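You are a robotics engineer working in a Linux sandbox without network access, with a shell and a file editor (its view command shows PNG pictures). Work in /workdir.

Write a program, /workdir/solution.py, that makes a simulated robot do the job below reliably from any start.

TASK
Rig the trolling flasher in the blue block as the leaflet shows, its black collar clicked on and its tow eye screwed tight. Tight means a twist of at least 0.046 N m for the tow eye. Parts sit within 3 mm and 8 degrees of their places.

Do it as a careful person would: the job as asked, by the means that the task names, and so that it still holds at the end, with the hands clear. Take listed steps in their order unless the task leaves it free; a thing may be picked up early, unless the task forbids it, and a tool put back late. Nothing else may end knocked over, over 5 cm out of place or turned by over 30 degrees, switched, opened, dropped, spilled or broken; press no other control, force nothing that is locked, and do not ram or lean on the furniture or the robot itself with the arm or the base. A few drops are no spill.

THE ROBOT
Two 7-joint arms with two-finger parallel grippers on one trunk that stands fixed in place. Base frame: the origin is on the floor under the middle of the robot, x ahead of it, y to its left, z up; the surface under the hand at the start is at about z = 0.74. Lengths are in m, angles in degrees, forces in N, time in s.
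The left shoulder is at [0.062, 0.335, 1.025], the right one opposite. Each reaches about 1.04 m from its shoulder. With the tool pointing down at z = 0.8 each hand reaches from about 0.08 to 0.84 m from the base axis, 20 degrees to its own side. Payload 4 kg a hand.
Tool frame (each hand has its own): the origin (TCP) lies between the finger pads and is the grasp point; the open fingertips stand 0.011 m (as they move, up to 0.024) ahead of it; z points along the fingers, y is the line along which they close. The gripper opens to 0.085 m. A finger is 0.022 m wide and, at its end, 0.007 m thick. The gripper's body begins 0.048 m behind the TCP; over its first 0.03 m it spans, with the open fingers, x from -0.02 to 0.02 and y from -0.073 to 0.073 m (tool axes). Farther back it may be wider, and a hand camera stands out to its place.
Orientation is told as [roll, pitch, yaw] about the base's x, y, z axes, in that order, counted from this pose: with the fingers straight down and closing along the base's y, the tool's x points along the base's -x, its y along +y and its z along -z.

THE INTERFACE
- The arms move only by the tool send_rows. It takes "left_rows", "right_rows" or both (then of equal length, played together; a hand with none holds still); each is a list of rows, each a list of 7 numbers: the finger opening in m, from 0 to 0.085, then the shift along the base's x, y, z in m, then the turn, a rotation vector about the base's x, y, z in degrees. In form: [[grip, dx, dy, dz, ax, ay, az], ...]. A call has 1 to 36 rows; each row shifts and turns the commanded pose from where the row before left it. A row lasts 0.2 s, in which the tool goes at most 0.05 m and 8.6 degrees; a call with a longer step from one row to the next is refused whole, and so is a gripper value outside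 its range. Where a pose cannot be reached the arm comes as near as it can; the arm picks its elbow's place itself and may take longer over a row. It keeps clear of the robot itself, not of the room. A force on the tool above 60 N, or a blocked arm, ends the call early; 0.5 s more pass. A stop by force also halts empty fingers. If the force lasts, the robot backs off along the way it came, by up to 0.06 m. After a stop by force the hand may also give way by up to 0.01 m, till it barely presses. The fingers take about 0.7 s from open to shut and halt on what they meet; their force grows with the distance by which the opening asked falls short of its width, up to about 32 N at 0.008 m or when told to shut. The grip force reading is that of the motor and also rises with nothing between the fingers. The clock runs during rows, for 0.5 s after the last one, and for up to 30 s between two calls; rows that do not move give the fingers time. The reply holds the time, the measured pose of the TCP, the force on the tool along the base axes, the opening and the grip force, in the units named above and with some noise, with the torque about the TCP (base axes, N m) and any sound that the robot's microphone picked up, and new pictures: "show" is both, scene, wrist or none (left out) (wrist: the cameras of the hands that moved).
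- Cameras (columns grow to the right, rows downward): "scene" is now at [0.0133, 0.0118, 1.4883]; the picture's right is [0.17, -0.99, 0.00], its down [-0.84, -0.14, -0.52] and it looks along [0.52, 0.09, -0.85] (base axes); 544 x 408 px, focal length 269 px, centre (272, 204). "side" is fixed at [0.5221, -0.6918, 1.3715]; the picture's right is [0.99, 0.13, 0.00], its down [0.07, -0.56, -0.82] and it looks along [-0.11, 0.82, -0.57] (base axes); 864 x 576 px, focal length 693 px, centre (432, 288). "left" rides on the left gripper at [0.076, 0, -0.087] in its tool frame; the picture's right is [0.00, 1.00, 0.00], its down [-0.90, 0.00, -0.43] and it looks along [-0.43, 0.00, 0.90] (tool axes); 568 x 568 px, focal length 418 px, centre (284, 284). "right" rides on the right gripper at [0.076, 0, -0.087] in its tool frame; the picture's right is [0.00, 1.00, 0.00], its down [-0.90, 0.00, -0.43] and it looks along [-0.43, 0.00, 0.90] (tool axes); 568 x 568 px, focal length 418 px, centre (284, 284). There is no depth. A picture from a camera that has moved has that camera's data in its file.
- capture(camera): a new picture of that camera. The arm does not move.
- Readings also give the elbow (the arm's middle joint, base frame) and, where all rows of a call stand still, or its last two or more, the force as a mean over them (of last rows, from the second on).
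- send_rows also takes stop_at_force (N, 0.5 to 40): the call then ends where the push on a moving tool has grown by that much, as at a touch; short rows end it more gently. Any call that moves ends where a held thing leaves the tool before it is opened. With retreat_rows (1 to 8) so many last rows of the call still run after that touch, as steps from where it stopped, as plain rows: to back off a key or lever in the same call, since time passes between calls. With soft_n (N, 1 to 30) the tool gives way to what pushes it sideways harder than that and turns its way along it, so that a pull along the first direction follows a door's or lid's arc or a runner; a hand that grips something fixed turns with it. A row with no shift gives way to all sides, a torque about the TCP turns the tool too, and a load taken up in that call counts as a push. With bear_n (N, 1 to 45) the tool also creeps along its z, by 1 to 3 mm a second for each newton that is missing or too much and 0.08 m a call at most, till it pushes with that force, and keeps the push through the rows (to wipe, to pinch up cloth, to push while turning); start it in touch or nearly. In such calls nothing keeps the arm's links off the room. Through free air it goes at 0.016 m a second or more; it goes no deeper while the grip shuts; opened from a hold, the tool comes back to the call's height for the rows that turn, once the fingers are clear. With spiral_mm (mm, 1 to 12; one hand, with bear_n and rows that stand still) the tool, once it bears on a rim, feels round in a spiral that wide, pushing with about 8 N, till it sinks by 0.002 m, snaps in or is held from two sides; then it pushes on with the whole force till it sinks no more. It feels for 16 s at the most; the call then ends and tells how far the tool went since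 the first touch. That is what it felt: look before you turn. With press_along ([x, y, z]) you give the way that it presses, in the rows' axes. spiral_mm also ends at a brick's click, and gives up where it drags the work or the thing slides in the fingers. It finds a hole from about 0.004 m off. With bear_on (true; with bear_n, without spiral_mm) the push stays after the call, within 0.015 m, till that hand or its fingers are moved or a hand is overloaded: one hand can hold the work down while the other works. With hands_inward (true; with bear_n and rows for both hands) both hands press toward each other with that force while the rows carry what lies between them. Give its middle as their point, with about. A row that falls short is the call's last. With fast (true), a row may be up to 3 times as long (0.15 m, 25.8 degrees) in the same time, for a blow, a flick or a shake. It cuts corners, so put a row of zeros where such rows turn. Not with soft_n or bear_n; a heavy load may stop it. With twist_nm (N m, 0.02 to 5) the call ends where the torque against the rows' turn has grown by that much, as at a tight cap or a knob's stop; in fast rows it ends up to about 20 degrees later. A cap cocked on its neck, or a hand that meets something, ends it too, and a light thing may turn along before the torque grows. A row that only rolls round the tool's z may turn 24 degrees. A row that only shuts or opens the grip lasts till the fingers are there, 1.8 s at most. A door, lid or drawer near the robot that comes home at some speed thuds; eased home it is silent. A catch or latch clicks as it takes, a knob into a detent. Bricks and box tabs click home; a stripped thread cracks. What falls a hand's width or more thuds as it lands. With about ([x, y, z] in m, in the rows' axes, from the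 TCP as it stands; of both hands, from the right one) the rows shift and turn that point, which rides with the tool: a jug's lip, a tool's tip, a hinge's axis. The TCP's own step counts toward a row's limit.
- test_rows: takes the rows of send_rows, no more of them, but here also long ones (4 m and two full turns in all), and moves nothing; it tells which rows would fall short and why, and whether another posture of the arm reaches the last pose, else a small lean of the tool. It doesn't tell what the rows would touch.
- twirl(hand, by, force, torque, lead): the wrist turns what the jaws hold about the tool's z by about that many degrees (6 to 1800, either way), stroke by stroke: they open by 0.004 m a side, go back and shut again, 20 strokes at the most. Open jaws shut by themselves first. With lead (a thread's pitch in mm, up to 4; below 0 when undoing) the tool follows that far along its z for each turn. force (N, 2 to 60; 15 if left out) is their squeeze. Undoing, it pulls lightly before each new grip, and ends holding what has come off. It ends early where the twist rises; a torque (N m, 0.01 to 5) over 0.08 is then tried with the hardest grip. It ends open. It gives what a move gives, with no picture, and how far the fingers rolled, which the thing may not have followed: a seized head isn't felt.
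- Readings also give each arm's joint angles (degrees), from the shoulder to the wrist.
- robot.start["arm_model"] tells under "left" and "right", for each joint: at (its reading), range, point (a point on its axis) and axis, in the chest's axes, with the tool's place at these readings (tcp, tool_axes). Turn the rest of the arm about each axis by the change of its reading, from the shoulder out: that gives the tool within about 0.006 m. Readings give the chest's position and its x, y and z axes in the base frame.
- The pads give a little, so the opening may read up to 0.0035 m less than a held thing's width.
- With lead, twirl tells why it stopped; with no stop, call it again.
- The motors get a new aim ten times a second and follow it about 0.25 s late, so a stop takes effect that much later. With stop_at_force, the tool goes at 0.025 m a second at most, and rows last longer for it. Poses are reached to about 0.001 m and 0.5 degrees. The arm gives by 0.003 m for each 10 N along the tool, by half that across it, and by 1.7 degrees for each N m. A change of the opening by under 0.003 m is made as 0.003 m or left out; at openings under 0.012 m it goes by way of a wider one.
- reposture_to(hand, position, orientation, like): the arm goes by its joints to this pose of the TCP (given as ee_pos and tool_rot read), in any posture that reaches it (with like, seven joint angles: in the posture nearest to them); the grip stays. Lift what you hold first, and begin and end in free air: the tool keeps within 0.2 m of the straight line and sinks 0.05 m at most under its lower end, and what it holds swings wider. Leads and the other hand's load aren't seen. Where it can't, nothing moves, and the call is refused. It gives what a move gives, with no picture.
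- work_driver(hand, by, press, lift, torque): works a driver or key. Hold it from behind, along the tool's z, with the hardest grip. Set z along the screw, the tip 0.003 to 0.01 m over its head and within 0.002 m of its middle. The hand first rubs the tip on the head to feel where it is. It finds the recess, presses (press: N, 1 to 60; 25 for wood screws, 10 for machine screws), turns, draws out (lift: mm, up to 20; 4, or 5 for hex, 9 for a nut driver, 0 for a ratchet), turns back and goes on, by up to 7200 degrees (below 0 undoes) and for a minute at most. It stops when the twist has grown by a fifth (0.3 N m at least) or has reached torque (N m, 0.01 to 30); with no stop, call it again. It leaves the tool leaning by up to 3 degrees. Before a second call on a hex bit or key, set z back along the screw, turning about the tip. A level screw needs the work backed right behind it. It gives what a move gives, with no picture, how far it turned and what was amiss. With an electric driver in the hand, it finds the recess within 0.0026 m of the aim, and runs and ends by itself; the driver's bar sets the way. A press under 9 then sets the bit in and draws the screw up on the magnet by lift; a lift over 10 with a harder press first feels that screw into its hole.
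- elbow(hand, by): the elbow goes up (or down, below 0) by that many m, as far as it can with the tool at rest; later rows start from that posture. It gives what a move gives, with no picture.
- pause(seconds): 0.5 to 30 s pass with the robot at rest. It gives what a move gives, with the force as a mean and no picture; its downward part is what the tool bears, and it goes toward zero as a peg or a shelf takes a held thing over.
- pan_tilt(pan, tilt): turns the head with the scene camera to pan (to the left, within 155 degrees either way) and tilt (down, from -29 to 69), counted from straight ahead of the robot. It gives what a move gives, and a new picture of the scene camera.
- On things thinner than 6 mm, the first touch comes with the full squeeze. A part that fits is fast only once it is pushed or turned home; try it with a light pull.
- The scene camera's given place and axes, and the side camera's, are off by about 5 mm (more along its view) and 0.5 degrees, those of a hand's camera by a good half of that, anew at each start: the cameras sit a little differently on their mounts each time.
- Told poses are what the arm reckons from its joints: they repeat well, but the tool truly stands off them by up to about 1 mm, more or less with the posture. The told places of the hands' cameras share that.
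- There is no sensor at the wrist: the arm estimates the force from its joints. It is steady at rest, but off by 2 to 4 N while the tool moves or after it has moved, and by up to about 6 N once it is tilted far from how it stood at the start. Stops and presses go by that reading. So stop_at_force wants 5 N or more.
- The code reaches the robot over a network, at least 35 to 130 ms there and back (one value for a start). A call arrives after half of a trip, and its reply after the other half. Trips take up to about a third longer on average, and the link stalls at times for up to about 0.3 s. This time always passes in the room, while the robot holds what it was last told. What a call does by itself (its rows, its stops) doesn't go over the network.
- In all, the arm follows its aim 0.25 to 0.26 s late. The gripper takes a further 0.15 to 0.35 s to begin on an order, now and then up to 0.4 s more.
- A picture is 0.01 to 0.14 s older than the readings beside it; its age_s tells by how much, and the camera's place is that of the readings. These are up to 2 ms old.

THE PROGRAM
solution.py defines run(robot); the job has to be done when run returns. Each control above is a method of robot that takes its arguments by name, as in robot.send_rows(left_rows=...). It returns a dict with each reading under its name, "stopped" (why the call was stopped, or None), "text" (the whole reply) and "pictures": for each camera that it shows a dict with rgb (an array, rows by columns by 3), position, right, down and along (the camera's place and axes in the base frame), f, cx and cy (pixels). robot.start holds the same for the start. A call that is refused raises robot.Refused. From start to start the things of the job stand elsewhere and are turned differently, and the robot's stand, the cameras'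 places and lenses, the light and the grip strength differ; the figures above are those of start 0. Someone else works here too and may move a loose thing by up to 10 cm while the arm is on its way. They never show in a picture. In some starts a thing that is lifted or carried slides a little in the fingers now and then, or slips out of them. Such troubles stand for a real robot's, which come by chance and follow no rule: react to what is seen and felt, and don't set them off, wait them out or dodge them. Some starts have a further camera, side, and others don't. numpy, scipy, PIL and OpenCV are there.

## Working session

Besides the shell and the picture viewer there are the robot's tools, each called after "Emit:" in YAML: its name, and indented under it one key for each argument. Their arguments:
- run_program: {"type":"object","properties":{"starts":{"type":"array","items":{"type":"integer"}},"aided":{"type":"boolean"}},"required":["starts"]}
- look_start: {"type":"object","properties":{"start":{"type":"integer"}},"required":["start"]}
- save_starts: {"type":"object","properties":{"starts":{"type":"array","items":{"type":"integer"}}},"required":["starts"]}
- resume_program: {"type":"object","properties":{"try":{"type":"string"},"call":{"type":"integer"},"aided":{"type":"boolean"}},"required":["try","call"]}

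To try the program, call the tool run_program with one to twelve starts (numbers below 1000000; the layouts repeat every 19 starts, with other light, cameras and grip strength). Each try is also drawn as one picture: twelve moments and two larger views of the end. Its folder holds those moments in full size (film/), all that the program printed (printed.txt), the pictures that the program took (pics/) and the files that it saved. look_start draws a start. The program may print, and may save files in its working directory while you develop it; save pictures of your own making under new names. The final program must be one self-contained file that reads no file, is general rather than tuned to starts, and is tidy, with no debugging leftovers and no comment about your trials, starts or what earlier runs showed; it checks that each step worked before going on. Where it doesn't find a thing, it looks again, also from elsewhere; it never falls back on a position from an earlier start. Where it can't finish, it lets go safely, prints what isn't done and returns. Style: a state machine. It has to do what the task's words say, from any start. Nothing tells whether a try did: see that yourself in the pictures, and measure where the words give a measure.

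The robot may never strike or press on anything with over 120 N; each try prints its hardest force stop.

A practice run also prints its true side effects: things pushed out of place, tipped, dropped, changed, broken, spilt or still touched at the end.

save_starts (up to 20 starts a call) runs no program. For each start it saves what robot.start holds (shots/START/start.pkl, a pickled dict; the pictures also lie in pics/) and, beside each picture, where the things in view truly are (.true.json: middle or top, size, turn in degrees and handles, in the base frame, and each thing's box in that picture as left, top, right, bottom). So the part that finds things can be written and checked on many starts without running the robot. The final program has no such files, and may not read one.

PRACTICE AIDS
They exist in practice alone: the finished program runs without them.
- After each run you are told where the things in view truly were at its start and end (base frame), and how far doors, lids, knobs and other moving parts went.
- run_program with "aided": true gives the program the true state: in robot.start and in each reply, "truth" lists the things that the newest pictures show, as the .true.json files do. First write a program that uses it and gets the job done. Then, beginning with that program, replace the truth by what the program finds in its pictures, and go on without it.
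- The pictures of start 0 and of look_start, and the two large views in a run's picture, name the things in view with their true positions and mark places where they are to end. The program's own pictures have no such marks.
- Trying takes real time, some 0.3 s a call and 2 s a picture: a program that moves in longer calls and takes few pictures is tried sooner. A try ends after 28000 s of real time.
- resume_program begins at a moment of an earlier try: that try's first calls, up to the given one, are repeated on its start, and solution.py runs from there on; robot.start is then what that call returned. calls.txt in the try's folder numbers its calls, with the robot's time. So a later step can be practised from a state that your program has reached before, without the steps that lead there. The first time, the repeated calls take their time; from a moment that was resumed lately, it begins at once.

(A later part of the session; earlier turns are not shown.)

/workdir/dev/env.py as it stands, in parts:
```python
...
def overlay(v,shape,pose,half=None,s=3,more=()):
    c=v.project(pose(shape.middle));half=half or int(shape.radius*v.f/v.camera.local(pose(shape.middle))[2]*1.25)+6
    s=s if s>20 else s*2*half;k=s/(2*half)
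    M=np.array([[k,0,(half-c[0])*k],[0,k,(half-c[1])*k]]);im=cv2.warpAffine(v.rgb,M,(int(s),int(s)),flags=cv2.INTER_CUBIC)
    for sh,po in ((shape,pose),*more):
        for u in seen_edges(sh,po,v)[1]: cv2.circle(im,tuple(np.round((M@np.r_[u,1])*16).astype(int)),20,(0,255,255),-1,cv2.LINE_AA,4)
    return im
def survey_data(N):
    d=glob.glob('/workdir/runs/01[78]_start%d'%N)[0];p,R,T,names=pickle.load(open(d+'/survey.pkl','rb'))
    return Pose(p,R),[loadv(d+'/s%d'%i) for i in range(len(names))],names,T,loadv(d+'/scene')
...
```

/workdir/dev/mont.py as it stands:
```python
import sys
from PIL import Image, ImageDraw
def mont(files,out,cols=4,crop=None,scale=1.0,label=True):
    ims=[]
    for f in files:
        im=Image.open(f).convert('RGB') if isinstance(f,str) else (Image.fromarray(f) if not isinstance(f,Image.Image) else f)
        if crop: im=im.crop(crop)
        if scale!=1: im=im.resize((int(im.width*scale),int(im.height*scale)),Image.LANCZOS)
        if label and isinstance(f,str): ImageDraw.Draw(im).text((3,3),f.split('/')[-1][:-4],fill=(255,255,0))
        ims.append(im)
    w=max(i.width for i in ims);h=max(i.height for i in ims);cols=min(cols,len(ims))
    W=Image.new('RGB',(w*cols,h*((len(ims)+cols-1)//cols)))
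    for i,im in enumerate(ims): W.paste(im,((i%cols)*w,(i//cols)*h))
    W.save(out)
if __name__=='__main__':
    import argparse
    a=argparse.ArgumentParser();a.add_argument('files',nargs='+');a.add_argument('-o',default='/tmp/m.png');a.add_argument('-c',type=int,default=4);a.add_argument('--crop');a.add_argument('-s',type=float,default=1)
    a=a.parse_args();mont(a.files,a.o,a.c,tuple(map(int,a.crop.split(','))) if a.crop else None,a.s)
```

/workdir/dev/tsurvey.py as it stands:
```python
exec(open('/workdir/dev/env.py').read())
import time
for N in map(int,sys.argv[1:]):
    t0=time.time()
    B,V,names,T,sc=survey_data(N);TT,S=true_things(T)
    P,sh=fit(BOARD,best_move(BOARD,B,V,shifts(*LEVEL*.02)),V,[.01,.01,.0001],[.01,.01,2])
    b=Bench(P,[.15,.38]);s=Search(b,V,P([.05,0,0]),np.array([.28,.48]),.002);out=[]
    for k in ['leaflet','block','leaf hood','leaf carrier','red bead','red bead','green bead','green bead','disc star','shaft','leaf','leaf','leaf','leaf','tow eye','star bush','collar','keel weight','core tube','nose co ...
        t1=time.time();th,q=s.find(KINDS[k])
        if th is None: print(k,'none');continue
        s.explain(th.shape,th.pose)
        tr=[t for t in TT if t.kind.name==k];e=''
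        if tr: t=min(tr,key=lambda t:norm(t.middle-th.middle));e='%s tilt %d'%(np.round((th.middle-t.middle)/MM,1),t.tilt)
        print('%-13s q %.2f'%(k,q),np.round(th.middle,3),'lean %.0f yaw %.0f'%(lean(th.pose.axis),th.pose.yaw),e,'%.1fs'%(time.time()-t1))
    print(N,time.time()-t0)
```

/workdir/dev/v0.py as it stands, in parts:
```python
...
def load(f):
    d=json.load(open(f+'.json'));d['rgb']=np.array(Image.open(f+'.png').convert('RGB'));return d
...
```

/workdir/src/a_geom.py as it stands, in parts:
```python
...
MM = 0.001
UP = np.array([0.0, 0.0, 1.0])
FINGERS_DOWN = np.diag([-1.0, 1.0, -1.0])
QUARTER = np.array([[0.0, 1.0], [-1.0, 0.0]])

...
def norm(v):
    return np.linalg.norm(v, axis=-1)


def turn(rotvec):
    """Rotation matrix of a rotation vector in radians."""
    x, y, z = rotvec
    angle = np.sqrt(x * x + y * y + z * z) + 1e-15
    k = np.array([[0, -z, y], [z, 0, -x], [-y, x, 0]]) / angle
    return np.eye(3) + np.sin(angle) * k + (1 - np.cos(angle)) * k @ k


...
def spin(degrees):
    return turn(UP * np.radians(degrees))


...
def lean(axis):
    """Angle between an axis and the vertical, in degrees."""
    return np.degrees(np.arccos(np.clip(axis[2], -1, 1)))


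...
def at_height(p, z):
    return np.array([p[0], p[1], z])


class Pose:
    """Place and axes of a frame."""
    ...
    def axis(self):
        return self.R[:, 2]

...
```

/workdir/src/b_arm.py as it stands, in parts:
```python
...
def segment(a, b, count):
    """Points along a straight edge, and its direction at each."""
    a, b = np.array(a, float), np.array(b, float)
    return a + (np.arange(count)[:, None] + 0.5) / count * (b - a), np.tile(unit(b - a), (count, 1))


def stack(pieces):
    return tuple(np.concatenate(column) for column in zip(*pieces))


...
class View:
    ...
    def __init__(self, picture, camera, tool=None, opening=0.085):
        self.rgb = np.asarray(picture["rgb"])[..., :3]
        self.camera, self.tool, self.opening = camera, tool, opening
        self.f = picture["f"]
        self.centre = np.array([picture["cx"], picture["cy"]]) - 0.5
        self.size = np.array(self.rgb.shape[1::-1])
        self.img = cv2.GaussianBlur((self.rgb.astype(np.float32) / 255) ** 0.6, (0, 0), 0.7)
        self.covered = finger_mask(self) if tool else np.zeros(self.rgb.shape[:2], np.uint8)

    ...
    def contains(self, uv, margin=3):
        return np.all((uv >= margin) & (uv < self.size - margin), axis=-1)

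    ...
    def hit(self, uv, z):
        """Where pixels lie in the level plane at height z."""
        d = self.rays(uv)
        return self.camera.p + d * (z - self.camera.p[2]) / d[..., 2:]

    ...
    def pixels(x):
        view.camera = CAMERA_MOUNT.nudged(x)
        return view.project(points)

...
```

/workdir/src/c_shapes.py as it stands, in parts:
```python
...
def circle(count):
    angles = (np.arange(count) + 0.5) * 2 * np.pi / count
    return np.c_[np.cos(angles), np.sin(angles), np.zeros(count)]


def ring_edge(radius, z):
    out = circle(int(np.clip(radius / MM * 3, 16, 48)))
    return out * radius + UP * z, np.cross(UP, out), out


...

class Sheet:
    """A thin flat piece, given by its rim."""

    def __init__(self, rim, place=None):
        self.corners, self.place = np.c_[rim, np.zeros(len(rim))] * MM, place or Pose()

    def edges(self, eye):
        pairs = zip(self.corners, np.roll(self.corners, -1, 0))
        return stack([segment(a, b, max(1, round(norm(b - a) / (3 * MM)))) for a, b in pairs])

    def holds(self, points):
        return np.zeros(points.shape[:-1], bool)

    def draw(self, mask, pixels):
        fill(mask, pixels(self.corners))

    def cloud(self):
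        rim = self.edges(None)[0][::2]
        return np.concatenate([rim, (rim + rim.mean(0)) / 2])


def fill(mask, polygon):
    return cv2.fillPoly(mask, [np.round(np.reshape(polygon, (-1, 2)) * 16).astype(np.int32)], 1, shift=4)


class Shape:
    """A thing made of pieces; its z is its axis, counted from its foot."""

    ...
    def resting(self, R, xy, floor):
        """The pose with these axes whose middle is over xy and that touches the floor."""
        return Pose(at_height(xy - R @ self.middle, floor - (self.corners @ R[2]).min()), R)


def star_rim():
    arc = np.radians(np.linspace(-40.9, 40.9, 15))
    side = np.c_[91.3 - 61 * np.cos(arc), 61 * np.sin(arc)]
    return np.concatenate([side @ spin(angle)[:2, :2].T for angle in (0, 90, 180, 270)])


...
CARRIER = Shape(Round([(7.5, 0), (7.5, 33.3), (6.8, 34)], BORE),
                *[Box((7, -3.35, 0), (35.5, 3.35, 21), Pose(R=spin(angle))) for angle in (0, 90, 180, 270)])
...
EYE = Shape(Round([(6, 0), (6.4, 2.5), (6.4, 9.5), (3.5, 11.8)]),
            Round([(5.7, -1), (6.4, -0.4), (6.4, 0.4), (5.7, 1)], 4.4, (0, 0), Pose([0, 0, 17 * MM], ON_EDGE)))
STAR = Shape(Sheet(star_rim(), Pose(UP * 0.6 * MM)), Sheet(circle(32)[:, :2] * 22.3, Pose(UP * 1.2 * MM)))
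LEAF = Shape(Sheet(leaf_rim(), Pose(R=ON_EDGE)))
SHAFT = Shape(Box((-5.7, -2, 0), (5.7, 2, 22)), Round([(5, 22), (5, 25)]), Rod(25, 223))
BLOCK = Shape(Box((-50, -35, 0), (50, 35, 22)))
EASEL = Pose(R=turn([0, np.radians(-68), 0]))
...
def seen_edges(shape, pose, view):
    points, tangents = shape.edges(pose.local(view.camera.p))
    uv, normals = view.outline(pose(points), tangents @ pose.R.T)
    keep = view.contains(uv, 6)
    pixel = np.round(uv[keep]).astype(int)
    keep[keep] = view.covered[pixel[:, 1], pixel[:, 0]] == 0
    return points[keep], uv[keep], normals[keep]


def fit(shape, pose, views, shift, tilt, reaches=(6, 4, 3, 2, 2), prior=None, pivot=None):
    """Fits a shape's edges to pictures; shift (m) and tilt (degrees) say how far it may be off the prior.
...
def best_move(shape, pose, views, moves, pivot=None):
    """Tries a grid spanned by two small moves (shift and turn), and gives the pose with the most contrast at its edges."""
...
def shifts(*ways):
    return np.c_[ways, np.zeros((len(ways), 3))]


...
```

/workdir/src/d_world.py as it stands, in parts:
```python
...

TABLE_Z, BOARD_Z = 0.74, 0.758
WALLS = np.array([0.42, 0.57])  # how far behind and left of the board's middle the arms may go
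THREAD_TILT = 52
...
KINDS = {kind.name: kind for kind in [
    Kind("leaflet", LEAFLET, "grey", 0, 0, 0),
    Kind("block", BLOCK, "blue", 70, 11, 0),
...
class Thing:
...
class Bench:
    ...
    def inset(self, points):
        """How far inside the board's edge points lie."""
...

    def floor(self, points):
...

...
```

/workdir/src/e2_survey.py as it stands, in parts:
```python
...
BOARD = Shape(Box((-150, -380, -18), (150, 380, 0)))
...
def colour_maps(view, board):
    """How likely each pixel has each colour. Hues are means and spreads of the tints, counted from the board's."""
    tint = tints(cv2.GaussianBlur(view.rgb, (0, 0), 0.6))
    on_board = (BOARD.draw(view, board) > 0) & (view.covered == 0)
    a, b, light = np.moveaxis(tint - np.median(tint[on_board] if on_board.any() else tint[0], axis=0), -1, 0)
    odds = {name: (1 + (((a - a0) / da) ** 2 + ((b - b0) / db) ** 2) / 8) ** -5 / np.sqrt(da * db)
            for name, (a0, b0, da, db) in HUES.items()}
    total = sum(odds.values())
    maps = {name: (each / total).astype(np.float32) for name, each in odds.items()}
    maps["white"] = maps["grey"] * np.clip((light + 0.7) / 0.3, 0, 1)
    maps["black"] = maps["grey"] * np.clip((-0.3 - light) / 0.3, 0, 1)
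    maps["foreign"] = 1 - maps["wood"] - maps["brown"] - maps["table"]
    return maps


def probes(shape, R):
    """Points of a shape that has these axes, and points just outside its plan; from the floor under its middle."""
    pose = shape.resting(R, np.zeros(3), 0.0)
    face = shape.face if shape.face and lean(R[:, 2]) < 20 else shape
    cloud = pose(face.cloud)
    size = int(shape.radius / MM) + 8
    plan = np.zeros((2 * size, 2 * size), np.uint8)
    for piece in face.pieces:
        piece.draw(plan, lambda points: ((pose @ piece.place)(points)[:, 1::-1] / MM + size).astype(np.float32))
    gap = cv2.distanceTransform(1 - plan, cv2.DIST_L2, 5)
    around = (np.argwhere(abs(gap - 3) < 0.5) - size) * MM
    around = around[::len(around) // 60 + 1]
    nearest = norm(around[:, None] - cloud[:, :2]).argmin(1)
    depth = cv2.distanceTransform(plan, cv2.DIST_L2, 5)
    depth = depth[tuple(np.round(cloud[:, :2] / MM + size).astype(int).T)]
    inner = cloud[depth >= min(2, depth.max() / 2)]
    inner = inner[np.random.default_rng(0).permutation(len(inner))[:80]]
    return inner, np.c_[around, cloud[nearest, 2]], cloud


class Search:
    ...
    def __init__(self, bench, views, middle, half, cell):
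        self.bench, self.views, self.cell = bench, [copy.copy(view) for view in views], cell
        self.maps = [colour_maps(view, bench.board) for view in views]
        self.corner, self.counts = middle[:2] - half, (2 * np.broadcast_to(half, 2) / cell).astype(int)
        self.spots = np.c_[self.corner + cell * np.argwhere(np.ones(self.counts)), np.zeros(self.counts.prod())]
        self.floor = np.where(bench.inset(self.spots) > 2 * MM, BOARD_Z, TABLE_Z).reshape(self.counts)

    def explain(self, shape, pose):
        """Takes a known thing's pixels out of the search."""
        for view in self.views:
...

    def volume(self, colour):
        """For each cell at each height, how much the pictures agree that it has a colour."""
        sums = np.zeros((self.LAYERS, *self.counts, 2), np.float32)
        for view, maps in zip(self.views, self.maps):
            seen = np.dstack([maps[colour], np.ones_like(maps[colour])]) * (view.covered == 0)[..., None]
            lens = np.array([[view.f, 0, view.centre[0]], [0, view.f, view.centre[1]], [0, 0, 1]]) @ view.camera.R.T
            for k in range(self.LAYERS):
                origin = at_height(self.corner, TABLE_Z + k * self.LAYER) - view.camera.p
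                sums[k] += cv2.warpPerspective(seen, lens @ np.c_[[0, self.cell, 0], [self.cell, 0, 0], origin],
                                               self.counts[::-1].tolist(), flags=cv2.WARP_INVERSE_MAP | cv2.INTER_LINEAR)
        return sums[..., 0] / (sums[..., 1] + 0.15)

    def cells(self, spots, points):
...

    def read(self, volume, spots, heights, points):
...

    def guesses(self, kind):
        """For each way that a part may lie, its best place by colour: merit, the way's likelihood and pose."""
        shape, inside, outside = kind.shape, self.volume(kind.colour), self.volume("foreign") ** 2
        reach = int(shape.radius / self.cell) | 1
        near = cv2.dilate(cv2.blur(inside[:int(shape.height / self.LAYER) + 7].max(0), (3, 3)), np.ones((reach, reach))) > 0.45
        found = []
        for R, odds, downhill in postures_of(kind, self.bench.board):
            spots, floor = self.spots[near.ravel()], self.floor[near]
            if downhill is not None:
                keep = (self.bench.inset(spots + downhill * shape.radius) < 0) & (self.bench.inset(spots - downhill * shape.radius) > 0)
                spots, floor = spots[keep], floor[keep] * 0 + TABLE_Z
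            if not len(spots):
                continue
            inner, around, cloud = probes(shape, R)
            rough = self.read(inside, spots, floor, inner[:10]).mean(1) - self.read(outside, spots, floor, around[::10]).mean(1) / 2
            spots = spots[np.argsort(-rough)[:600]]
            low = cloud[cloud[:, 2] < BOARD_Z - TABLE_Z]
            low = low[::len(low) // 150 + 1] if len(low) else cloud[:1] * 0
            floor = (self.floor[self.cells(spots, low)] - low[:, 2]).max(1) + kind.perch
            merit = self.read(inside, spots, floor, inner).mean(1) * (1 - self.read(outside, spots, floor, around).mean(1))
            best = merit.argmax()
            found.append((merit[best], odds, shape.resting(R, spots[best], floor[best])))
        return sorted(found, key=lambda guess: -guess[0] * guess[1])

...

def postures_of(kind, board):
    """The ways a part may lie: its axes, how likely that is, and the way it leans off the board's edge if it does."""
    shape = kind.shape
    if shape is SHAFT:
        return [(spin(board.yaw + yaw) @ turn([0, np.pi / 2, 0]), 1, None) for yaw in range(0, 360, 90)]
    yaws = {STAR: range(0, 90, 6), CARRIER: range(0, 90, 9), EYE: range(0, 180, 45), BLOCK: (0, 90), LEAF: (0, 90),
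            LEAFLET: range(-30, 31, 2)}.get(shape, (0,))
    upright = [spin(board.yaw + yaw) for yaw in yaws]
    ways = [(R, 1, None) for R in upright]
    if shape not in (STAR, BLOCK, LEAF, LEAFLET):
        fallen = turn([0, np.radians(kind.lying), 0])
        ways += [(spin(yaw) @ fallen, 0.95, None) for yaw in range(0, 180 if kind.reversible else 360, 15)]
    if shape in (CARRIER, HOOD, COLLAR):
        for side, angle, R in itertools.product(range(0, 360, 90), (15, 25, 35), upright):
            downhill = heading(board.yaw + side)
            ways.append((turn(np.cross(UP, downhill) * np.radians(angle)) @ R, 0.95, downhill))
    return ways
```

```bash
cd /workdir && python3 - <<'E'
s=open('/workdir/src/c_shapes.py').read()
a=s.index('class Sheet:');b=s.index('def fill(mask')
s=s[:a]+'''class Sheet:
    """A thin flat piece, given by its rim and a round hole."""

    def __init__(self, rim, place=None, bore=0.0):
        self.corners, self.place, self.bore = np.c_[rim, np.zeros(len(rim))] * MM, place or Pose(), bore * MM

    def edges(self, eye):
        pairs = zip(self.corners, np.roll(self.corners, -1, 0))
        rim = [segment(a, b, max(1, round(norm(b - a) / (3 * MM)))) for a, b in pairs]
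        return stack(rim + [ring_edge(self.bore, 0)[:2]] * (self.bore > 0))

    def holds(self, points):
        return np.zeros(points.shape[:-1], bool)

    def draw(self, mask, pixels):
        fill(mask, pixels(self.corners))

    def cloud(self):
        low, high = self.corners.min(0), self.corners.max(0)
        step = max(5 * MM, norm(high - low) / 30)
        grid = np.mgrid[low[0]:high[0]:step, low[1]:high[1]:step, 0:1].reshape(3, -1).T
        rim = (self.corners[:, :2] / MM).astype(np.float32)
        inside = np.array([cv2.pointPolygonTest(rim, tuple(point[:2] / MM), True) > 1 for point in grid])
        return np.concatenate([self.edges(None)[0][::2], grid[inside & (norm(grid) > self.bore)]])


'''+s[b:]
s=s.replace("STAR = Shape(Sheet(star_rim(), Pose(UP * 0.6 * MM)), Sheet(circle(32)[:, :2] * 22.3, Pose(UP * 1.2 * MM)))","STAR = Shape(Sheet(star_rim(), Pose(UP * 0.8 * MM), bore=22.3))")
s=s.replace('''    keep = view.contains(uv, 6)
    pixel''','''    keep = view.contains(uv, 6)
    if view.bench:
        keep &= (pose(points)[:, 2] > BOARD_Z - 3 * MM) | (view.bench.inset(view.hit(uv, BOARD_Z)) < -0.5 * MM)
    pixel''')
open('/workdir/src/c_shapes.py','w').write(s)
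s=open('/workdir/src/a_geom.py').read()
s=s.replace("QUARTER = np","TABLE_Z, BOARD_Z = 0.74, 0.758\nQUARTER = np")
open('/workdir/src/a_geom.py','w').write(s)
s=open('/workdir/src/d_world.py').read()
s=s.replace("TABLE_Z, BOARD_Z = 0.74, 0.758\n","")
open('/workdir/src/d_world.py','w').write(s)
s=open('/workdir/src/b_arm.py').read()
s=s.replace("        self.camera, self.tool, self.opening = camera, tool, opening\n","        self.camera, self.tool, self.opening, self.bench = camera, tool, opening, None\n")
open('/workdir/src/b_arm.py','w').write(s)
s=open('/workdir/src/a_geom.py').read()
s=s.replace("        self.camera, self.tool, self.opening = camera, tool, opening\n","        self.camera, self.tool, self.opening, self.bench = camera, tool, opening, None\n")
open('/workdir/src/a_geom.py','w').write(s)

s=open('/workdir/src/e2_survey.py').read()
s=s.replace('''        self.maps = [colour_maps(view, bench.board) for view in views]
''','''        self.maps = [colour_maps(view, bench.board) for view in views]
        for view in self.views:
            view.bench = bench
''')
s=s.replace('''    def volume(self, colour):''','''    def explain_room(self):
        """Takes wide grey or blue areas beside the board out of the search."""
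        for view, maps in zip(self.views, self.maps):
            size = int(0.032 * view.f / (view.camera.p[2] - TABLE_Z)) | 1
            beside = (maps["grey"] + maps["blue"] > 0.5) & (BOARD.draw(view, self.bench.board) == 0)
            wide = cv2.blur(beside.astype(np.float32), (size, size)) > 0.9
            view.covered = view.covered | cv2.dilate(wide.astype(np.uint8), np.ones((size + 4, size + 4), np.uint8))

    def volume(self, colour):''')
s=s.replace('''            for k in range(self.LAYERS):
                origin = at_height(self.corner, TABLE_Z + k * self.LAYER) - view.camera.p
                sums[k] += cv2.warpPerspective(seen, lens''','''            beside = seen * (1 - BOARD.draw(view, self.bench.board))[..., None]
            for k, z in enumerate(TABLE_Z + self.LAYER * np.arange(self.LAYERS)):
                origin = at_height(self.corner, z) - view.camera.p
                sums[k] += cv2.warpPerspective(seen if z > BOARD_Z - 3 * MM else beside, lens''')
s=s.replace('''            floor = (self.floor[self.cells(spots, low)] - low[:, 2]).max(1) + kind.perch
            merit = self.read(inside, spots, floor, inner).mean(1) * (1 - self.read(outside, spots, floor, around).mean(1))
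''','''            floor = (self.floor[self.cells(spots, low)] - low[:, 2]).max(1)
            steady = abs(floor - (self.bench.floor(spots) if downhill is None else TABLE_Z)) < 4 * MM
            floor += kind.perch
            merit = self.read(inside, spots, floor, inner).mean(1) * (1 - self.read(outside, spots, floor, around).mean(1)) * steady
''')
s=s.replace("rough = self.read(inside, spots, floor, inner[:10]).mean(1) - self.read(outside, spots, floor, around[::10]).mean(1) / 2","floor = floor + kind.perch\n            rough = self.read(inside, spots, floor, inner[:12]).mean(1) - self.read(outside, spots, floor, around[::8]).mean(1)")
s=s.replace("ways += [(spin(yaw) @ fallen, 0.95, None)","ways += [(spin(yaw) @ fallen, 0.99 if shape is EYE else 0.9, None)")
open('/workdir/src/e2_survey.py','w').write(s)
s=open('/workdir/dev/tsurvey.py').read()
s=s.replace("        s.explain(th.shape,th.pose)\n","        s.explain(th.shape,th.pose)\n        if k=='leaflet': s.explain(Shape(Sheet([(-5,-215),(300,-215),(300,215),(-5,215)],EASEL)),th.pose);s.explain_room()\n")
open('/workdir/dev/tsurvey.py','w').write(s)
E
grep -n "class View" -A3 src/*.py | head; python3 dev/tsurvey.py 0 3
```

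```text
src/b_arm.py:33:class View:
src/b_arm.py-34-    """A picture with the pose of its camera (axes: right, down, along)."""
src/b_arm.py-35-
src/b_arm.py-36-    def __init__(self, picture, camera, tool=None, opening=0.085):
leaflet       q 0.49 [0.693 0.119 0.772] lean 0 yaw -10  3.5s
block         q 0.69 [0.525 0.061 0.769] lean 1 yaw 90 [-0.7  1.1 -0.1] tilt 0 0.6s
leaf hood     q 0.80 [0.34  0.059 0.769] lean 0 yaw 3 [ 0.2 -0.4  2.3] tilt 0 0.9s
leaf carrier  q 0.71 [0.536 0.213 0.775] lean 0 yaw 26 [-0.1 -0.4  0.4] tilt 0 1.4s
red bead      q 0.67 [ 0.416 -0.028  0.764] lean 0 yaw -0 [-0.2  0.1  0.7] tilt 0 0.7s
red bead      q 0.67 [0.396 0.444 0.745] lean 90 yaw -81 [-1.3 -1.6 -0.8] tilt 90 0.7s
green bead    q 0.82 [0.575 0.445 0.746] lean 91 yaw -105 [-0.1 -0.8  0.2] tilt 90 0.7s
green bead    q 0.79 [ 0.619 -0.07   0.764] lean 0 yaw -0 [-0.1  0.2  0.7] tilt 0 0.7s
disc star     q 0.82 [0.54  0.349 0.779] lean 1 yaw 0 [ 0.1 -0.7 -0.4] tilt 0 1.2s
shaft         q 0.64 [0.449 0.086 0.773] lean 90 yaw 76 [-0.9 12.   0.5] tilt 90 0.8s
leaf          q 0.59 [ 0.561 -0.125  0.804] lean 0 yaw 0 [-0.4  0.  -0.3] tilt 1 0.6s
leaf          q 0.55 [ 0.56  -0.26   0.804] lean 0 yaw -2 [-0.6 -0.1 -0.2] tilt 1 0.6s
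leaf          q 0.53 [ 0.56  -0.17   0.804] lean 0 yaw -1 [-0.6 -0.2  0.1] tilt 1 0.6s
leaf          q 0.56 [ 0.389 -0.321  0.785] lean 1 yaw -1 [-172.2  -61.1  -19.2] tilt 1 0.6s
tow eye       q 0.78 [ 0.602 -0.164  0.764] lean 90 yaw 87  0.8s
star bush     q 0.82 [0.433 0.358 0.767] lean 0 yaw -1 [-0.3 -1.2 -0.5] tilt 0 0.9s
collar        q 0.71 [0.361 0.365 0.762] lean 0 yaw -0 [ 0.1 -1.   0. ] tilt 0 0.8s
keel weight   q 0.81 [0.462 0.297 0.767] lean 0 yaw -0 [-0.  -1.   0.7] tilt 0 0.8s
core tube     q 0.72 [ 0.575 -0.065  0.784] lean 0 yaw -0 [-0.3  0.1  1. ] tilt 0 0.7s
nose cone     q 0.45 [ 0.391 -0.159  0.765] lean 116 yaw 150 [ 1.   0.7 -0.7] tilt 0 0.9s
0 18.745270490646362
leaflet       q 0.46 [ 0.693 -0.138  0.77 ] lean 2 yaw -1  3.3s
block         q 0.70 [ 0.525 -0.09   0.77 ] lean 0 yaw 90 [-1.4 -0.1  0.8] tilt 0 0.6s
leaf hood     q 0.56 [ 0.352 -0.437  0.767] lean 0 yaw 0 [-1.9  4.4  0.3] tilt 0 0.9s
leaf carrier  q 0.70 [ 0.316 -0.085  0.769] lean 21 yaw 80 [ 0.6 -0.3 -0.1] tilt 21 1.5s
red bead      q 0.85 [0.35  0.22  0.763] lean 0 yaw 0 [-1.2  0.2 -0.4] tilt 0 0.7s
red bead      q 0.74 [ 0.458 -0.227  0.763] lean 0 yaw -0 [-0.7  0.1  0.2] tilt 0 0.7s
green bead    q 0.80 [0.459 0.118 0.763] lean 0 yaw 0 [-0.7  0.2 -0.1] tilt 0 0.7s
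green bead    q 0.75 [ 0.645 -0.203  0.745] lean 0 yaw 0 [-0.6  0.1  0.3] tilt 0 0.7s
disc star     q 0.82 [0.54  0.2   0.778] lean 0 yaw 0 [-0.3  0.3 -1.2] tilt 0 1.2s
shaft         q 0.68 [ 0.449 -0.076  0.772] lean 90 yaw -42 [-1.2 -0.4  0.2] tilt 90 0.9s
leaf          q 0.57 [ 0.559 -0.41   0.803] lean 1 yaw 1 [-2.  -0.2 -1.2] tilt 1 0.7s
leaf          q 0.59 [ 0.56  -0.275  0.804] lean 0 yaw -3 [-1.2 -0.1  0. ] tilt 1 0.6s
leaf          q 0.56 [ 0.559 -0.321  0.804] lean 0 yaw -0 [-1.7 -0.9  0.1] tilt 1 0.6s
leaf          q 0.56 [ 0.559 -0.365  0.803] lean 0 yaw 4 [-1.8 -0.2 -1.2] tilt 1 0.6s
tow eye       q 0.70 [ 0.517 -0.22   0.764] lean 91 yaw 74  0.7s
star bush     q 0.82 [0.381 0.058 0.767] lean 0 yaw -2 [-0.7  0.1 -0. ] tilt 0 0.8s
collar        q 0.73 [0.461 0.304 0.744] lean 0 yaw 0  0.7s
keel weight   q 0.81 [0.367 0.255 0.766] lean 0 yaw -0 [-1.3  0.3 -0.3] tilt 0 0.7s
core tube     q 0.65 [ 0.574 -0.215  0.783] lean 0 yaw -2 [-0.7 -0.4  0.4] tilt 0 0.8s
nose cone     q 0.44 [ 0.392 -0.308  0.766] lean 115 yaw 150 [ 1.6  1.7 -0.2] tilt 0 0.9s
3 18.32305145263672
```

```bash
cd /workdir && python3 - <<'E'
s=open('/workdir/src/e2_survey.py').read()
a=s.index('    def guesses(self, kind):');b=s.index('def postures_of')
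s=s[:a]+'''    def best_place(self, kind, R, downhill, spots, inside, outside):
        """Where a part with these axes agrees best with the colours: the merit and the pose."""
        inner, around, cloud = probes(kind.shape, R)
        low = np.r_[cloud[cloud[:, 2] < BOARD_Z - TABLE_Z], np.zeros((1, 3))]
        low = low[::len(low) // 150 + 1]
        floor = (self.bench.floor(spots) if downhill is None else np.full(len(spots), TABLE_Z)) + kind.perch
        rough = self.read(inside, spots, floor, inner[:12]).mean(1) - self.read(outside, spots, floor, around[::8]).mean(1)
        spots = spots[np.argsort(-rough)[:400]]
        for step in kind.shape.radius * np.array([1 / 8, 1 / 16, 1 / 32, 0, 0]):
            floor = (self.floor[self.cells(spots, low)] - low[:, 2]).max(1)
            steady = abs(floor - (self.bench.floor(spots) if downhill is None else TABLE_Z)) < 4 * MM
            floor += kind.perch
            merit = self.read(inside, spots, floor, inner).mean(1) * (1 - self.read(outside, spots, floor, around).mean(1))
            best = (merit * steady).argmax()
            found = merit[best] * steady[best], kind.shape.resting(R, spots[best], floor[best])
            spots = spots[best] + np.mgrid[-3:4, -3:4, 0:1].reshape(3, -1).T * max(step, self.cell / 2)
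        return found

    def guesses(self, kind):
        """For each way that a part may lie: the merit of its best place, the pose there and the odds of that way."""
        radius, inside, outside = kind.shape.radius, self.volume(kind.colour), self.volume("foreign") ** 2
        layers = int((kind.shape.height + kind.perch) / self.LAYER) + 7
        near = cv2.dilate(inside[:layers].max(0), np.ones((int(radius / self.cell) | 1,) * 2)) > 0.5
        spots, found = self.spots[near.ravel()], []
        if kind.perch:
            spots = spots[self.bench.inset(spots) > 0.02]
        for R, odds, downhill in postures_of(kind, self.bench.board):
            places = spots
            if downhill is not None:
                places = spots[(self.bench.inset(spots + downhill * radius) < 0) & (self.bench.inset(spots - downhill * radius) > 0)]
            if len(places):
                found.append((*self.best_place(kind, R, downhill, places, inside, outside), odds))
        return sorted(found, key=lambda guess: -guess[0] * guess[2])

    def find(self, kind):
        """The most likely part of a kind, and how well it fits the pictures."""
        guesses, best = self.guesses(kind), (None, 0.0)
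        upright = [guess for guess in guesses[4:] if guess[2] == 1][:1]
        for merit, pose, odds in guesses[:4] + upright:
            if merit > 0.6 * guesses[0][0]:
                tilt = [0.5, 0.5, 5] if odds == 1 else 6
                pose, share = fit(kind.shape.showing(pose.R), pose, self.views, [0.002, 0.002, 0.001], tilt, reaches=(4, 3, 2, 2))
                if DBG: print('     ',round(merit,2),round(share,2),odds,pose(kind.shape.middle),round(lean(pose.axis)))
                if odds * np.sqrt(merit * share) > best[1]:
                    best = Thing(kind, pose), odds * np.sqrt(merit * share)
        return best


DBG=0
'''+s[b:]
s=s.replace("    face = shape.face if shape.face and lean(R[:, 2]) < 20 else shape\n","    face = shape.showing(R)\n")
s=s.replace('''        fallen = turn([0, np.radians(kind.lying), 0])
        ways += [(spin(yaw) @ fallen, 0.99 if shape is EYE else 0.9, None) for yaw in range(0, 180 if kind.reversible else 360, 15)]
''','''        rolls = {EYE: {90: 0.99, 45: 0.9, 135: 0.9, 0: 0.9}, CARRIER: {45: 0.9}}.get(shape, {0: 0.9})
        for yaw, roll in itertools.product(range(0, 180 if kind.reversible else 360, 15), rolls):
            ways.append((spin(yaw) @ turn([0, np.radians(kind.lying), 0]) @ spin(roll), rolls[roll], None))
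''')
s=s.replace('''    maps["white"] =''','''    blurred_rim = cv2.morphologyEx(BOARD.draw(view, board), cv2.MORPH_GRADIENT, np.ones((3, 3))) > 0
    maps["grey"][blurred_rim] *= 0.5
    maps["white"] =''')
open('/workdir/src/e2_survey.py','w').write(s)
s=open('/workdir/src/c_shapes.py').read()
s=s.replace('''    def edges(self, eye):
        """Edge points that can''','''    def showing(self, R):
        """What shows of it: of a mirror-bright part that stands, its top face alone."""
        return self.face if self.face and lean(R[:, 2]) < 20 else self

    def edges(self, eye):
        """Edge points that can''')
open('/workdir/src/c_shapes.py','w').write(s)
s=open('/workdir/dev/tsurvey.py').read()
s=s.replace("t1=time.time();","t1=time.time();DBG=k in os.environ.get('D','');")
open('/workdir/dev/tsurvey.py','w').write(s)
E
D='nose cone,leaflet,shaft,leaf hood' python3 dev/tsurvey.py 0 3 | grep -v "bead\|keel\|collar\|tube\|bush\|block"
```

```text
      0.56 0.4 1 [0.6998 0.163  0.7676] 2
      0.53 0.24 1 [0.745  0.1649 0.7676] 0
      0.53 0.45 1 [0.693  0.1192 0.772 ] 0
      0.51 0.26 1 [0.7494 0.084  0.7676] 0
      0.51 0.36 1 [0.6943 0.1395 0.7687] 1
leaflet       q 0.49 [0.693 0.119 0.772] lean 0 yaw -10  3.7s
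      0.83 0.77 1 [0.3402 0.0585 0.7693] 0
      0.66 0.26 0.95 [0.3286 0.0625 0.7646] 24
      0.64 0.26 0.95 [0.3233 0.064  0.7665] 37
      0.58 0.33 0.9 [0.3625 0.0771 0.788 ] 90
leaf hood     q 0.80 [0.34  0.059 0.769] lean 0 yaw -2 [ 0.2 -0.5  2.3] tilt 0 1.3s
leaf carrier  q 0.71 [0.536 0.213 0.775] lean 0 yaw 27 [-0.1 -0.4  0.4] tilt 0 2.2s
disc star     q 0.82 [0.54  0.349 0.778] lean 1 yaw 0 [ 0.1 -0.9 -0.7] tilt 0 1.4s
      0.82 0.55 1 [0.4492 0.0622 0.7717] 89
      0.79 0.57 1 [0.4493 0.084  0.7722] 90
shaft         q 0.67 [0.449 0.062 0.772] lean 89 yaw 88 [ -0.8 -11.8  -0.3] tilt 90 1.1s
      0.45 0.68 1 [ 0.5601 -0.1701  0.8048] 0
      0.4 0.3 1 [ 0.5713 -0.0627  0.8043] 0
leaf          q 0.55 [ 0.56  -0.17   0.805] lean 0 yaw -2 [-0.9 -0.1  0.8] tilt 1 0.9s
      0.46 0.78 1 [ 0.5605 -0.125   0.804 ] 0
      0.4 0.3 1 [ 0.5713 -0.0627  0.8043] 0
leaf          q 0.60 [ 0.561 -0.125  0.804] lean 0 yaw 0 [-0.5  0.   0. ] tilt 1 1.2s
      0.45 0.72 1 [ 0.56   -0.2604  0.8047] 0
      0.41 0.37 1 [ 0.571  -0.0608  0.8038] 0
leaf          q 0.57 [ 0.56  -0.26   0.805] lean 0 yaw -1 [-1.  -0.4  0.7] tilt 1 0.7s
      0.42 0.76 1 [ 0.5602 -0.2154  0.8044] 1
      0.41 0.37 1 [ 0.571  -0.0608  0.8038] 0
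leaf          q 0.57 [ 0.56  -0.215  0.804] lean 1 yaw -1 [-0.8 -0.4  0.4] tilt 1 0.8s
tow eye       q 0.82 [ 0.602 -0.163  0.765] lean 89 yaw -116  1.2s
      0.68 0.78 1 [ 0.3899 -0.1596  0.7659] 0
      0.49 0.43 0.9 [ 0.3856 -0.1608  0.7644] 111
      0.47 0.41 0.9 [ 0.3904 -0.1624  0.765 ] 119
      0.46 0.43 0.9 [ 0.3904 -0.1606  0.7645] 118
nose cone     q 0.73 [ 0.39  -0.16   0.766] lean 0 yaw -0 [-0.1  0.4 -0.1] tilt 0 0.8s
0 24.275315284729004
      0.54 0.33 1 [ 0.6882 -0.1038  0.7677] 2
      0.5 0.42 1 [ 0.6927 -0.1382  0.7697] 2
      0.47 0.29 1 [ 0.6944 -0.022   0.7686] 1
      0.46 0.33 1 [ 0.6918 -0.1254  0.7673] 2
      0.46 0.23 1 [ 0.6869 -0.0858  0.7684] 1
leaflet       q 0.46 [ 0.693 -0.138  0.77 ] lean 2 yaw -1  3.8s
      0.83 0.77 1 [ 0.3523 -0.4406  0.7667] 0
      0.73 0.42 0.95 [ 0.318  -0.0816  0.7663] 37
      0.69 0.43 0.95 [ 0.3159 -0.0821  0.7615] 26
      0.62 0.39 0.95 [ 0.3095 -0.0796  0.7594] 17
leaf hood     q 0.80 [ 0.352 -0.441  0.767] lean 0 yaw 0 [-1.7  0.4 -0.3] tilt 0 1.1s
leaf carrier  q 0.70 [ 0.316 -0.085  0.769] lean 21 yaw 80 [ 0.6 -0.3 -0.1] tilt 21 1.5s
disc star     q 0.83 [0.54  0.2   0.778] lean 0 yaw 0 [-0.4  0.3 -1.2] tilt 0 1.1s
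      0.83 0.69 1 [ 0.4489 -0.0764  0.7722] 90
      0.82 0.55 1 [ 0.4488 -0.0844  0.7724] 90
shaft         q 0.76 [ 0.449 -0.076  0.772] lean 90 yaw -43 [-1.1 -0.4  0.2] tilt 90 0.7s
      0.5 0.81 1 [ 0.5594 -0.4106  0.805 ] 0
      0.41 0.3 1 [ 0.5782 -0.2165  0.8034] 0
leaf          q 0.64 [ 0.559 -0.411  0.805] lean 0 yaw -1 [-1.6 -0.6  1. ] tilt 1 0.6s
      0.49 0.73 1 [ 0.5598 -0.2751  0.8042] 0
      0.41 0.3 1 [ 0.5782 -0.2165  0.8034] 0
leaf          q 0.60 [ 0.56  -0.275  0.804] lean 0 yaw -3 [-1.2 -0.1  0.2] tilt 1 0.6s
      0.47 0.72 1 [ 0.5592 -0.321   0.8044] 0
      0.41 0.3 1 [ 0.5782 -0.2165  0.8034] 0
leaf          q 0.58 [ 0.559 -0.321  0.804] lean 0 yaw -0 [-1.8 -1.   0.4] tilt 1 0.6s
      0.43 0.77 1 [ 0.5593 -0.366   0.8047] 0
      0.41 0.3 1 [ 0.5782 -0.2165  0.8034] 0
leaf          q 0.58 [ 0.559 -0.366  0.805] lean 0 yaw 0 [-1.7 -1.   0.7] tilt 1 0.6s
tow eye       q 0.77 [ 0.518 -0.22   0.764] lean 89 yaw 63  1.1s
      0.85 0.84 1 [ 0.3895 -0.31    0.7659] 0
      0.53 0.4 0.9 [ 0.3845 -0.3107  0.7651] 112
nose cone     q 0.84 [ 0.39  -0.31   0.766] lean 0 yaw -0 [-0.5  0.  -0.1] tilt 0 0.8s
3 19.885435581207275
```

```bash
cd /workdir && python3 - <<'E'
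s=open('/workdir/src/e2_survey.py').read()
s=s.replace('''    maps["foreign"] =''','''    maps["paper"] = (1 - maps["table"]) * (view.hit(np.dstack(np.meshgrid(*map(np.arange, view.size))), BOARD_Z)[..., 0] > board.p[0] + 0.155)
    maps["foreign"] =''')
s=s.replace('''                tilt = [0.5, 0.5, 5] if odds == 1 else 6
''','''                tilt = [0.5, 0.5, 5] if odds == 1 else 6
                if kind.shape is SHAFT:
                    pose = best_move(SHAFT, pose, self.views, shifts(pose.axis * 0.025, np.cross(UP, pose.axis) * 0.002))
''')
open('/workdir/src/e2_survey.py','w').write(s)
s=open('/workdir/src/d_world.py').read()
s=s.replace('LEAFLET, "grey"','LEAFLET, "paper"')
open('/workdir/src/d_world.py','w').write(s)
s=open('/workdir/dev/tsurvey.py').read()
s=s.replace("'shaft','leaf','leaf','leaf','leaf','tow eye','star bush','collar','keel weight','core tube','nose cone'","'shaft','star bush','collar','keel weight','core tube','leaf','leaf','leaf','leaf','tow eye','nose cone'")
s=s.replace("        print('%-13s q","        out.append((th,q))\n        bad=q<.55 or (tr and (norm(th.middle-t.middle)>.0035 or abs(min(lean(th.pose.axis),180-lean(th.pose.axis))-min(t.tilt,180-t.tilt))>8 or k=='shaft' and th.pose.axis[1]>0))\n        if bad or DBG: print('%-13s q")
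s=s.replace("    print(N,time.time()-t0)","""    print('==',N,round(time.time()-t0),' '.join('%.2f'%q for _,q in out),flush=True)
    pickle.dump([(t.kind.name,t.pose.p,t.pose.R) for t,_ in out],open('/tmp/found%d.pkl'%N,'wb'))""")
open('/workdir/dev/tsurvey.py','w').write(s)
E
(python3 dev/tsurvey.py 0 1 2 3 4 5 6 7 8 9 > /tmp/a.txt &  python3 dev/tsurvey.py 10 11 12 13 14 15 16 17 18 > /tmp/b.txt; wait); cat /tmp/a.txt /tmp/b.txt
```

```text
leaflet       q 0.54 [0.696 0.141 0.772] lean 1 yaw -10  2.7s
== 0 25 0.54 0.69 0.80 0.71 0.71 0.67 0.83 0.80 0.82 0.74 0.82 0.71 0.81 0.77 0.55 0.60 0.57 0.57 0.82 0.73
leaflet       q 0.50 [0.675 0.032 0.769] lean 3 yaw 2  2.5s
red bead      q 0.69 [ 0.646 -0.237  0.745] lean 91 yaw -47 [-2.1  1.1  0.2] tilt 0 0.9s
leaf          q 0.54 [ 0.559 -0.22   0.805] lean 0 yaw -1 [-2.5  0.1  0.8] tilt 1 0.9s
leaf          q 0.55 [ 0.558 -0.266  0.805] lean 1 yaw -0 [-2.6 -0.6  1.4] tilt 1 0.9s
== 1 24 0.50 0.68 0.79 0.69 0.69 0.67 0.73 0.74 0.82 0.69 0.80 0.66 0.85 0.67 0.56 0.59 0.54 0.55 0.65 0.71
leaflet       q 0.48 [0.665 0.092 0.768] lean 2 yaw -4  2.6s
block         q 0.62 [ 0.525 -0.031  0.769] lean 0 yaw 90 [-1.4  9.  -0.2] tilt 0 1.0s
red bead      q 0.68 [0.321 0.111 0.746] lean 89 yaw 17 [-1.  -0.1  1.4] tilt 0 1.1s
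leaf          q 0.55 [ 0.558 -0.315  0.804] lean 0 yaw -1 [-2.5 -0.3 -0.5] tilt 1 0.9s
== 2 25 0.48 0.62 0.86 0.68 0.74 0.68 0.84 0.81 0.79 0.79 0.79 0.64 0.84 0.76 0.66 0.60 0.55 0.59 0.74 0.81
leaflet       q 0.49 [ 0.693 -0.138  0.77 ] lean 2 yaw -1  2.0s
== 3 23 0.49 0.70 0.80 0.70 0.85 0.74 0.83 0.77 0.83 0.76 0.82 0.73 0.81 0.70 0.64 0.60 0.58 0.58 0.77 0.84
leaflet       q 0.55 [ 0.607 -0.03   0.767] lean 2 yaw 11  2.6s
block         q 0.64 [ 0.424 -0.083  0.769] lean 1 yaw 90 [-1.9  7.2 -0.1] tilt 0 1.0s
red bead      q 0.71 [ 0.227 -0.149  0.746] lean 88 yaw -0 [-0.7  0.2  1. ] tilt 0 1.1s
== 4 26 0.55 0.64 0.82 0.72 0.75 0.71 0.83 0.86 0.82 0.77 0.79 0.66 0.85 0.74 0.59 0.59 0.60 0.58 0.68 0.78
leaflet       q 0.47 [0.649 0.026 0.766] lean 1 yaw -0  2.4s
red bead      q 0.71 [ 0.471 -0.174  0.764] lean 88 yaw -0 [-1.1  0.7  0.8] tilt 0 1.2s
leaf          q 0.54 [ 0.508 -0.259  0.803] lean 0 yaw -1 [-3.   1.  -1.1] tilt 1 0.9s
== 5 26 0.47 0.71 0.83 0.73 0.75 0.71 0.78 0.79 0.82 0.79 0.82 0.67 0.81 0.74 0.60 0.59 0.54 0.57 0.80 0.86
leaflet       q 0.51 [0.622 0.068 0.77 ] lean 2 yaw -0  2.5s
== 6 26 0.51 0.70 0.78 0.71 0.71 0.71 0.83 0.69 0.81 0.72 0.82 0.58 0.76 0.68 0.59 0.56 0.59 0.55 0.67 0.73
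leaflet       q 0.55 [ 0.589 -0.025  0.768] lean 1 yaw 7  2.6s
leaf          q 0.53 [ 0.459 -0.265  0.803] lean 0 yaw 1 [-2.2  0.3 -1.3] tilt 1 1.0s
== 7 26 0.55 0.68 0.84 0.72 0.77 0.73 0.82 0.83 0.80 0.74 0.74 0.65 0.79 0.69 0.62 0.58 0.58 0.53 0.81 0.71
leaflet       q 0.49 [ 0.58  -0.121  0.768] lean 2 yaw -5  2.4s
block         q 0.62 [ 0.425 -0.081  0.767] lean 1 yaw 90 [-0.5  8.6 -2.2] tilt 0 0.9s
== 8 23 0.49 0.62 0.86 0.72 0.83 0.80 0.83 0.72 0.81 0.74 0.77 0.62 0.84 0.68 0.63 0.60 0.64 0.62 0.85 0.77
leaflet       q 0.48 [ 0.738 -0.064  0.767] lean 2 yaw 2  2.2s
== 9 16 0.48 0.72 0.82 0.73 0.64 0.64 0.84 0.82 0.81 0.75 0.78 0.56 0.76 0.73 0.60 0.61 0.59 0.59 0.79 0.82
leaflet       q 0.43 [0.67  0.027 0.77 ] lean 3 yaw -2  2.4s
red bead      q 0.69 [0.42  0.215 0.764] lean 92 yaw -149 [-0.3  0.3  1.1] tilt 0 1.2s
== 10 25 0.43 0.70 0.82 0.73 0.75 0.69 0.85 0.82 0.84 0.78 0.81 0.68 0.86 0.73 0.62 0.59 0.58 0.57 0.81 0.84
block         q 0.61 [ 0.524 -0.08   0.767] lean 1 yaw 90 [-2.1  9.7 -1.6] tilt 0 0.9s
leaf          q 0.55 [ 0.558 -0.41   0.805] lean 0 yaw 0 [-2.5  0.3  0.6] tilt 1 0.8s
leaf          q 0.53 [ 0.559 -0.32   0.804] lean 0 yaw -3 [-2.4  0.4  0.3] tilt 1 0.8s
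leaf          q 0.52 [ 0.559 -0.364  0.805] lean 0 yaw -4 [-2.3  0.6  0.9] tilt 1 0.8s
== 11 24 0.59 0.61 0.83 0.71 0.71 0.72 0.88 0.84 0.81 0.75 0.81 0.66 0.82 0.70 0.57 0.55 0.53 0.52 0.65 0.87
leaflet       q 0.51 [0.632 0.016 0.769] lean 2 yaw 8  2.6s
leaf          q 0.51 [ 0.509 -0.214  0.803] lean 0 yaw -0 [-1.8  0.9 -1. ] tilt 1 1.0s
== 12 26 0.51 0.69 0.78 0.72 0.70 0.60 0.86 0.76 0.80 0.71 0.79 0.62 0.77 0.69 0.56 0.59 0.57 0.51 0.67 0.79
leaflet       q 0.49 [0.591 0.042 0.769] lean 1 yaw -8  2.3s
block         q 0.62 [ 0.425 -0.033  0.768] lean 1 yaw 90 [-1.1  7.5 -1. ] tilt 0 1.0s
keel weight   q 0.60 [ 0.24  -0.06   0.767] lean 85 yaw 14 [-0.7  0.   0.7] tilt 0 1.2s
== 13 27 0.49 0.62 0.81 0.73 0.74 0.75 0.78 0.79 0.78 0.78 0.82 0.71 0.60 0.69 0.59 0.58 0.60 0.57 0.74 0.71
leaflet       q 0.53 [ 0.583 -0.056  0.765] lean 1 yaw -2  2.5s
block         q 0.61 [ 0.424 -0.081  0.767] lean 1 yaw 90 [-1.9  8.6 -1.8] tilt 0 1.0s
== 14 26 0.53 0.61 0.85 0.78 0.78 0.75 0.82 0.82 0.81 0.71 0.82 0.63 0.81 0.71 0.65 0.63 0.61 0.61 0.66 0.81
leaflet       q 0.49 [ 0.727 -0.174  0.769] lean 1 yaw 3  2.5s
block         q 0.64 [ 0.575 -0.08   0.767] lean 0 yaw 90 [-0.9 10.1 -2. ] tilt 0 1.1s
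== 15 25 0.49 0.64 0.84 0.72 0.75 0.69 0.81 0.83 0.81 0.74 0.83 0.69 0.75 0.72 0.62 0.63 0.62 0.62 0.68 0.91
leaflet       q 0.50 [ 0.595 -0.119  0.769] lean 2 yaw 11  2.5s
block         q 0.61 [ 0.425 -0.031  0.767] lean 1 yaw 90 [-0.7  9.1 -1.8] tilt 0 1.1s
green bead    q 0.80 [0.228 0.304 0.746] lean 89 yaw -0 [ 0.4 -1.   0.8] tilt 0 1.2s
leaf          q 0.54 [ 0.46  -0.315  0.804] lean 1 yaw -3 [-1.4  0.1  0.3] tilt 1 1.1s
== 16 27 0.50 0.61 0.79 0.72 0.79 0.68 0.88 0.80 0.79 0.75 0.81 0.60 0.62 0.70 0.59 0.59 0.61 0.54 0.68 0.72
leaflet       q 0.51 [0.662 0.017 0.769] lean 1 yaw 8  2.5s
keel weight   q 0.63 [0.291 0.104 0.766] lean 87 yaw 29 [-0.4 -0.7  0.3] tilt 0 1.1s
leaf          q 0.52 [ 0.51  -0.264  0.804] lean 0 yaw 0 [-0.7  0.8 -0.4] tilt 1 1.0s
== 17 25 0.51 0.69 0.82 0.67 0.85 0.74 0.84 0.84 0.82 0.78 0.78 0.65 0.63 0.73 0.58 0.59 0.58 0.52 0.68 0.82
leaflet       q 0.55 [0.653 0.158 0.771] lean 1 yaw 3  2.3s
== 18 23 0.55 0.69 0.84 0.72 0.78 0.61 0.81 0.81 0.78 0.74 0.79 0.58 0.78 0.71 0.64 0.59 0.59 0.57 0.78 0.83
```

```bash
cd /workdir && cat > /tmp/t.py <<'E'
exec(open('/workdir/dev/env.py').read())
ims=[];FULL=Shape(Sheet([(0,-210),(297,-210),(297,210),(0,210)],EASEL))
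for N in (0,2,8,13,15,18):
    B,V,names,T,sc=survey_data(N);F=pickle.load(open('/tmp/found%d.pkl'%N,'rb'))
    ims.append(overlay(sc,FULL,Pose(*F[0][1:]),s=300,half=130))
    for v in V[2:5]: ims.append(overlay(v,BLOCK,Pose(*F[1][1:]),s=300,half=75))
mont(ims,'/tmp/m.png',6)
E
python3 /tmp/t.py
```

```text
(no output)
```

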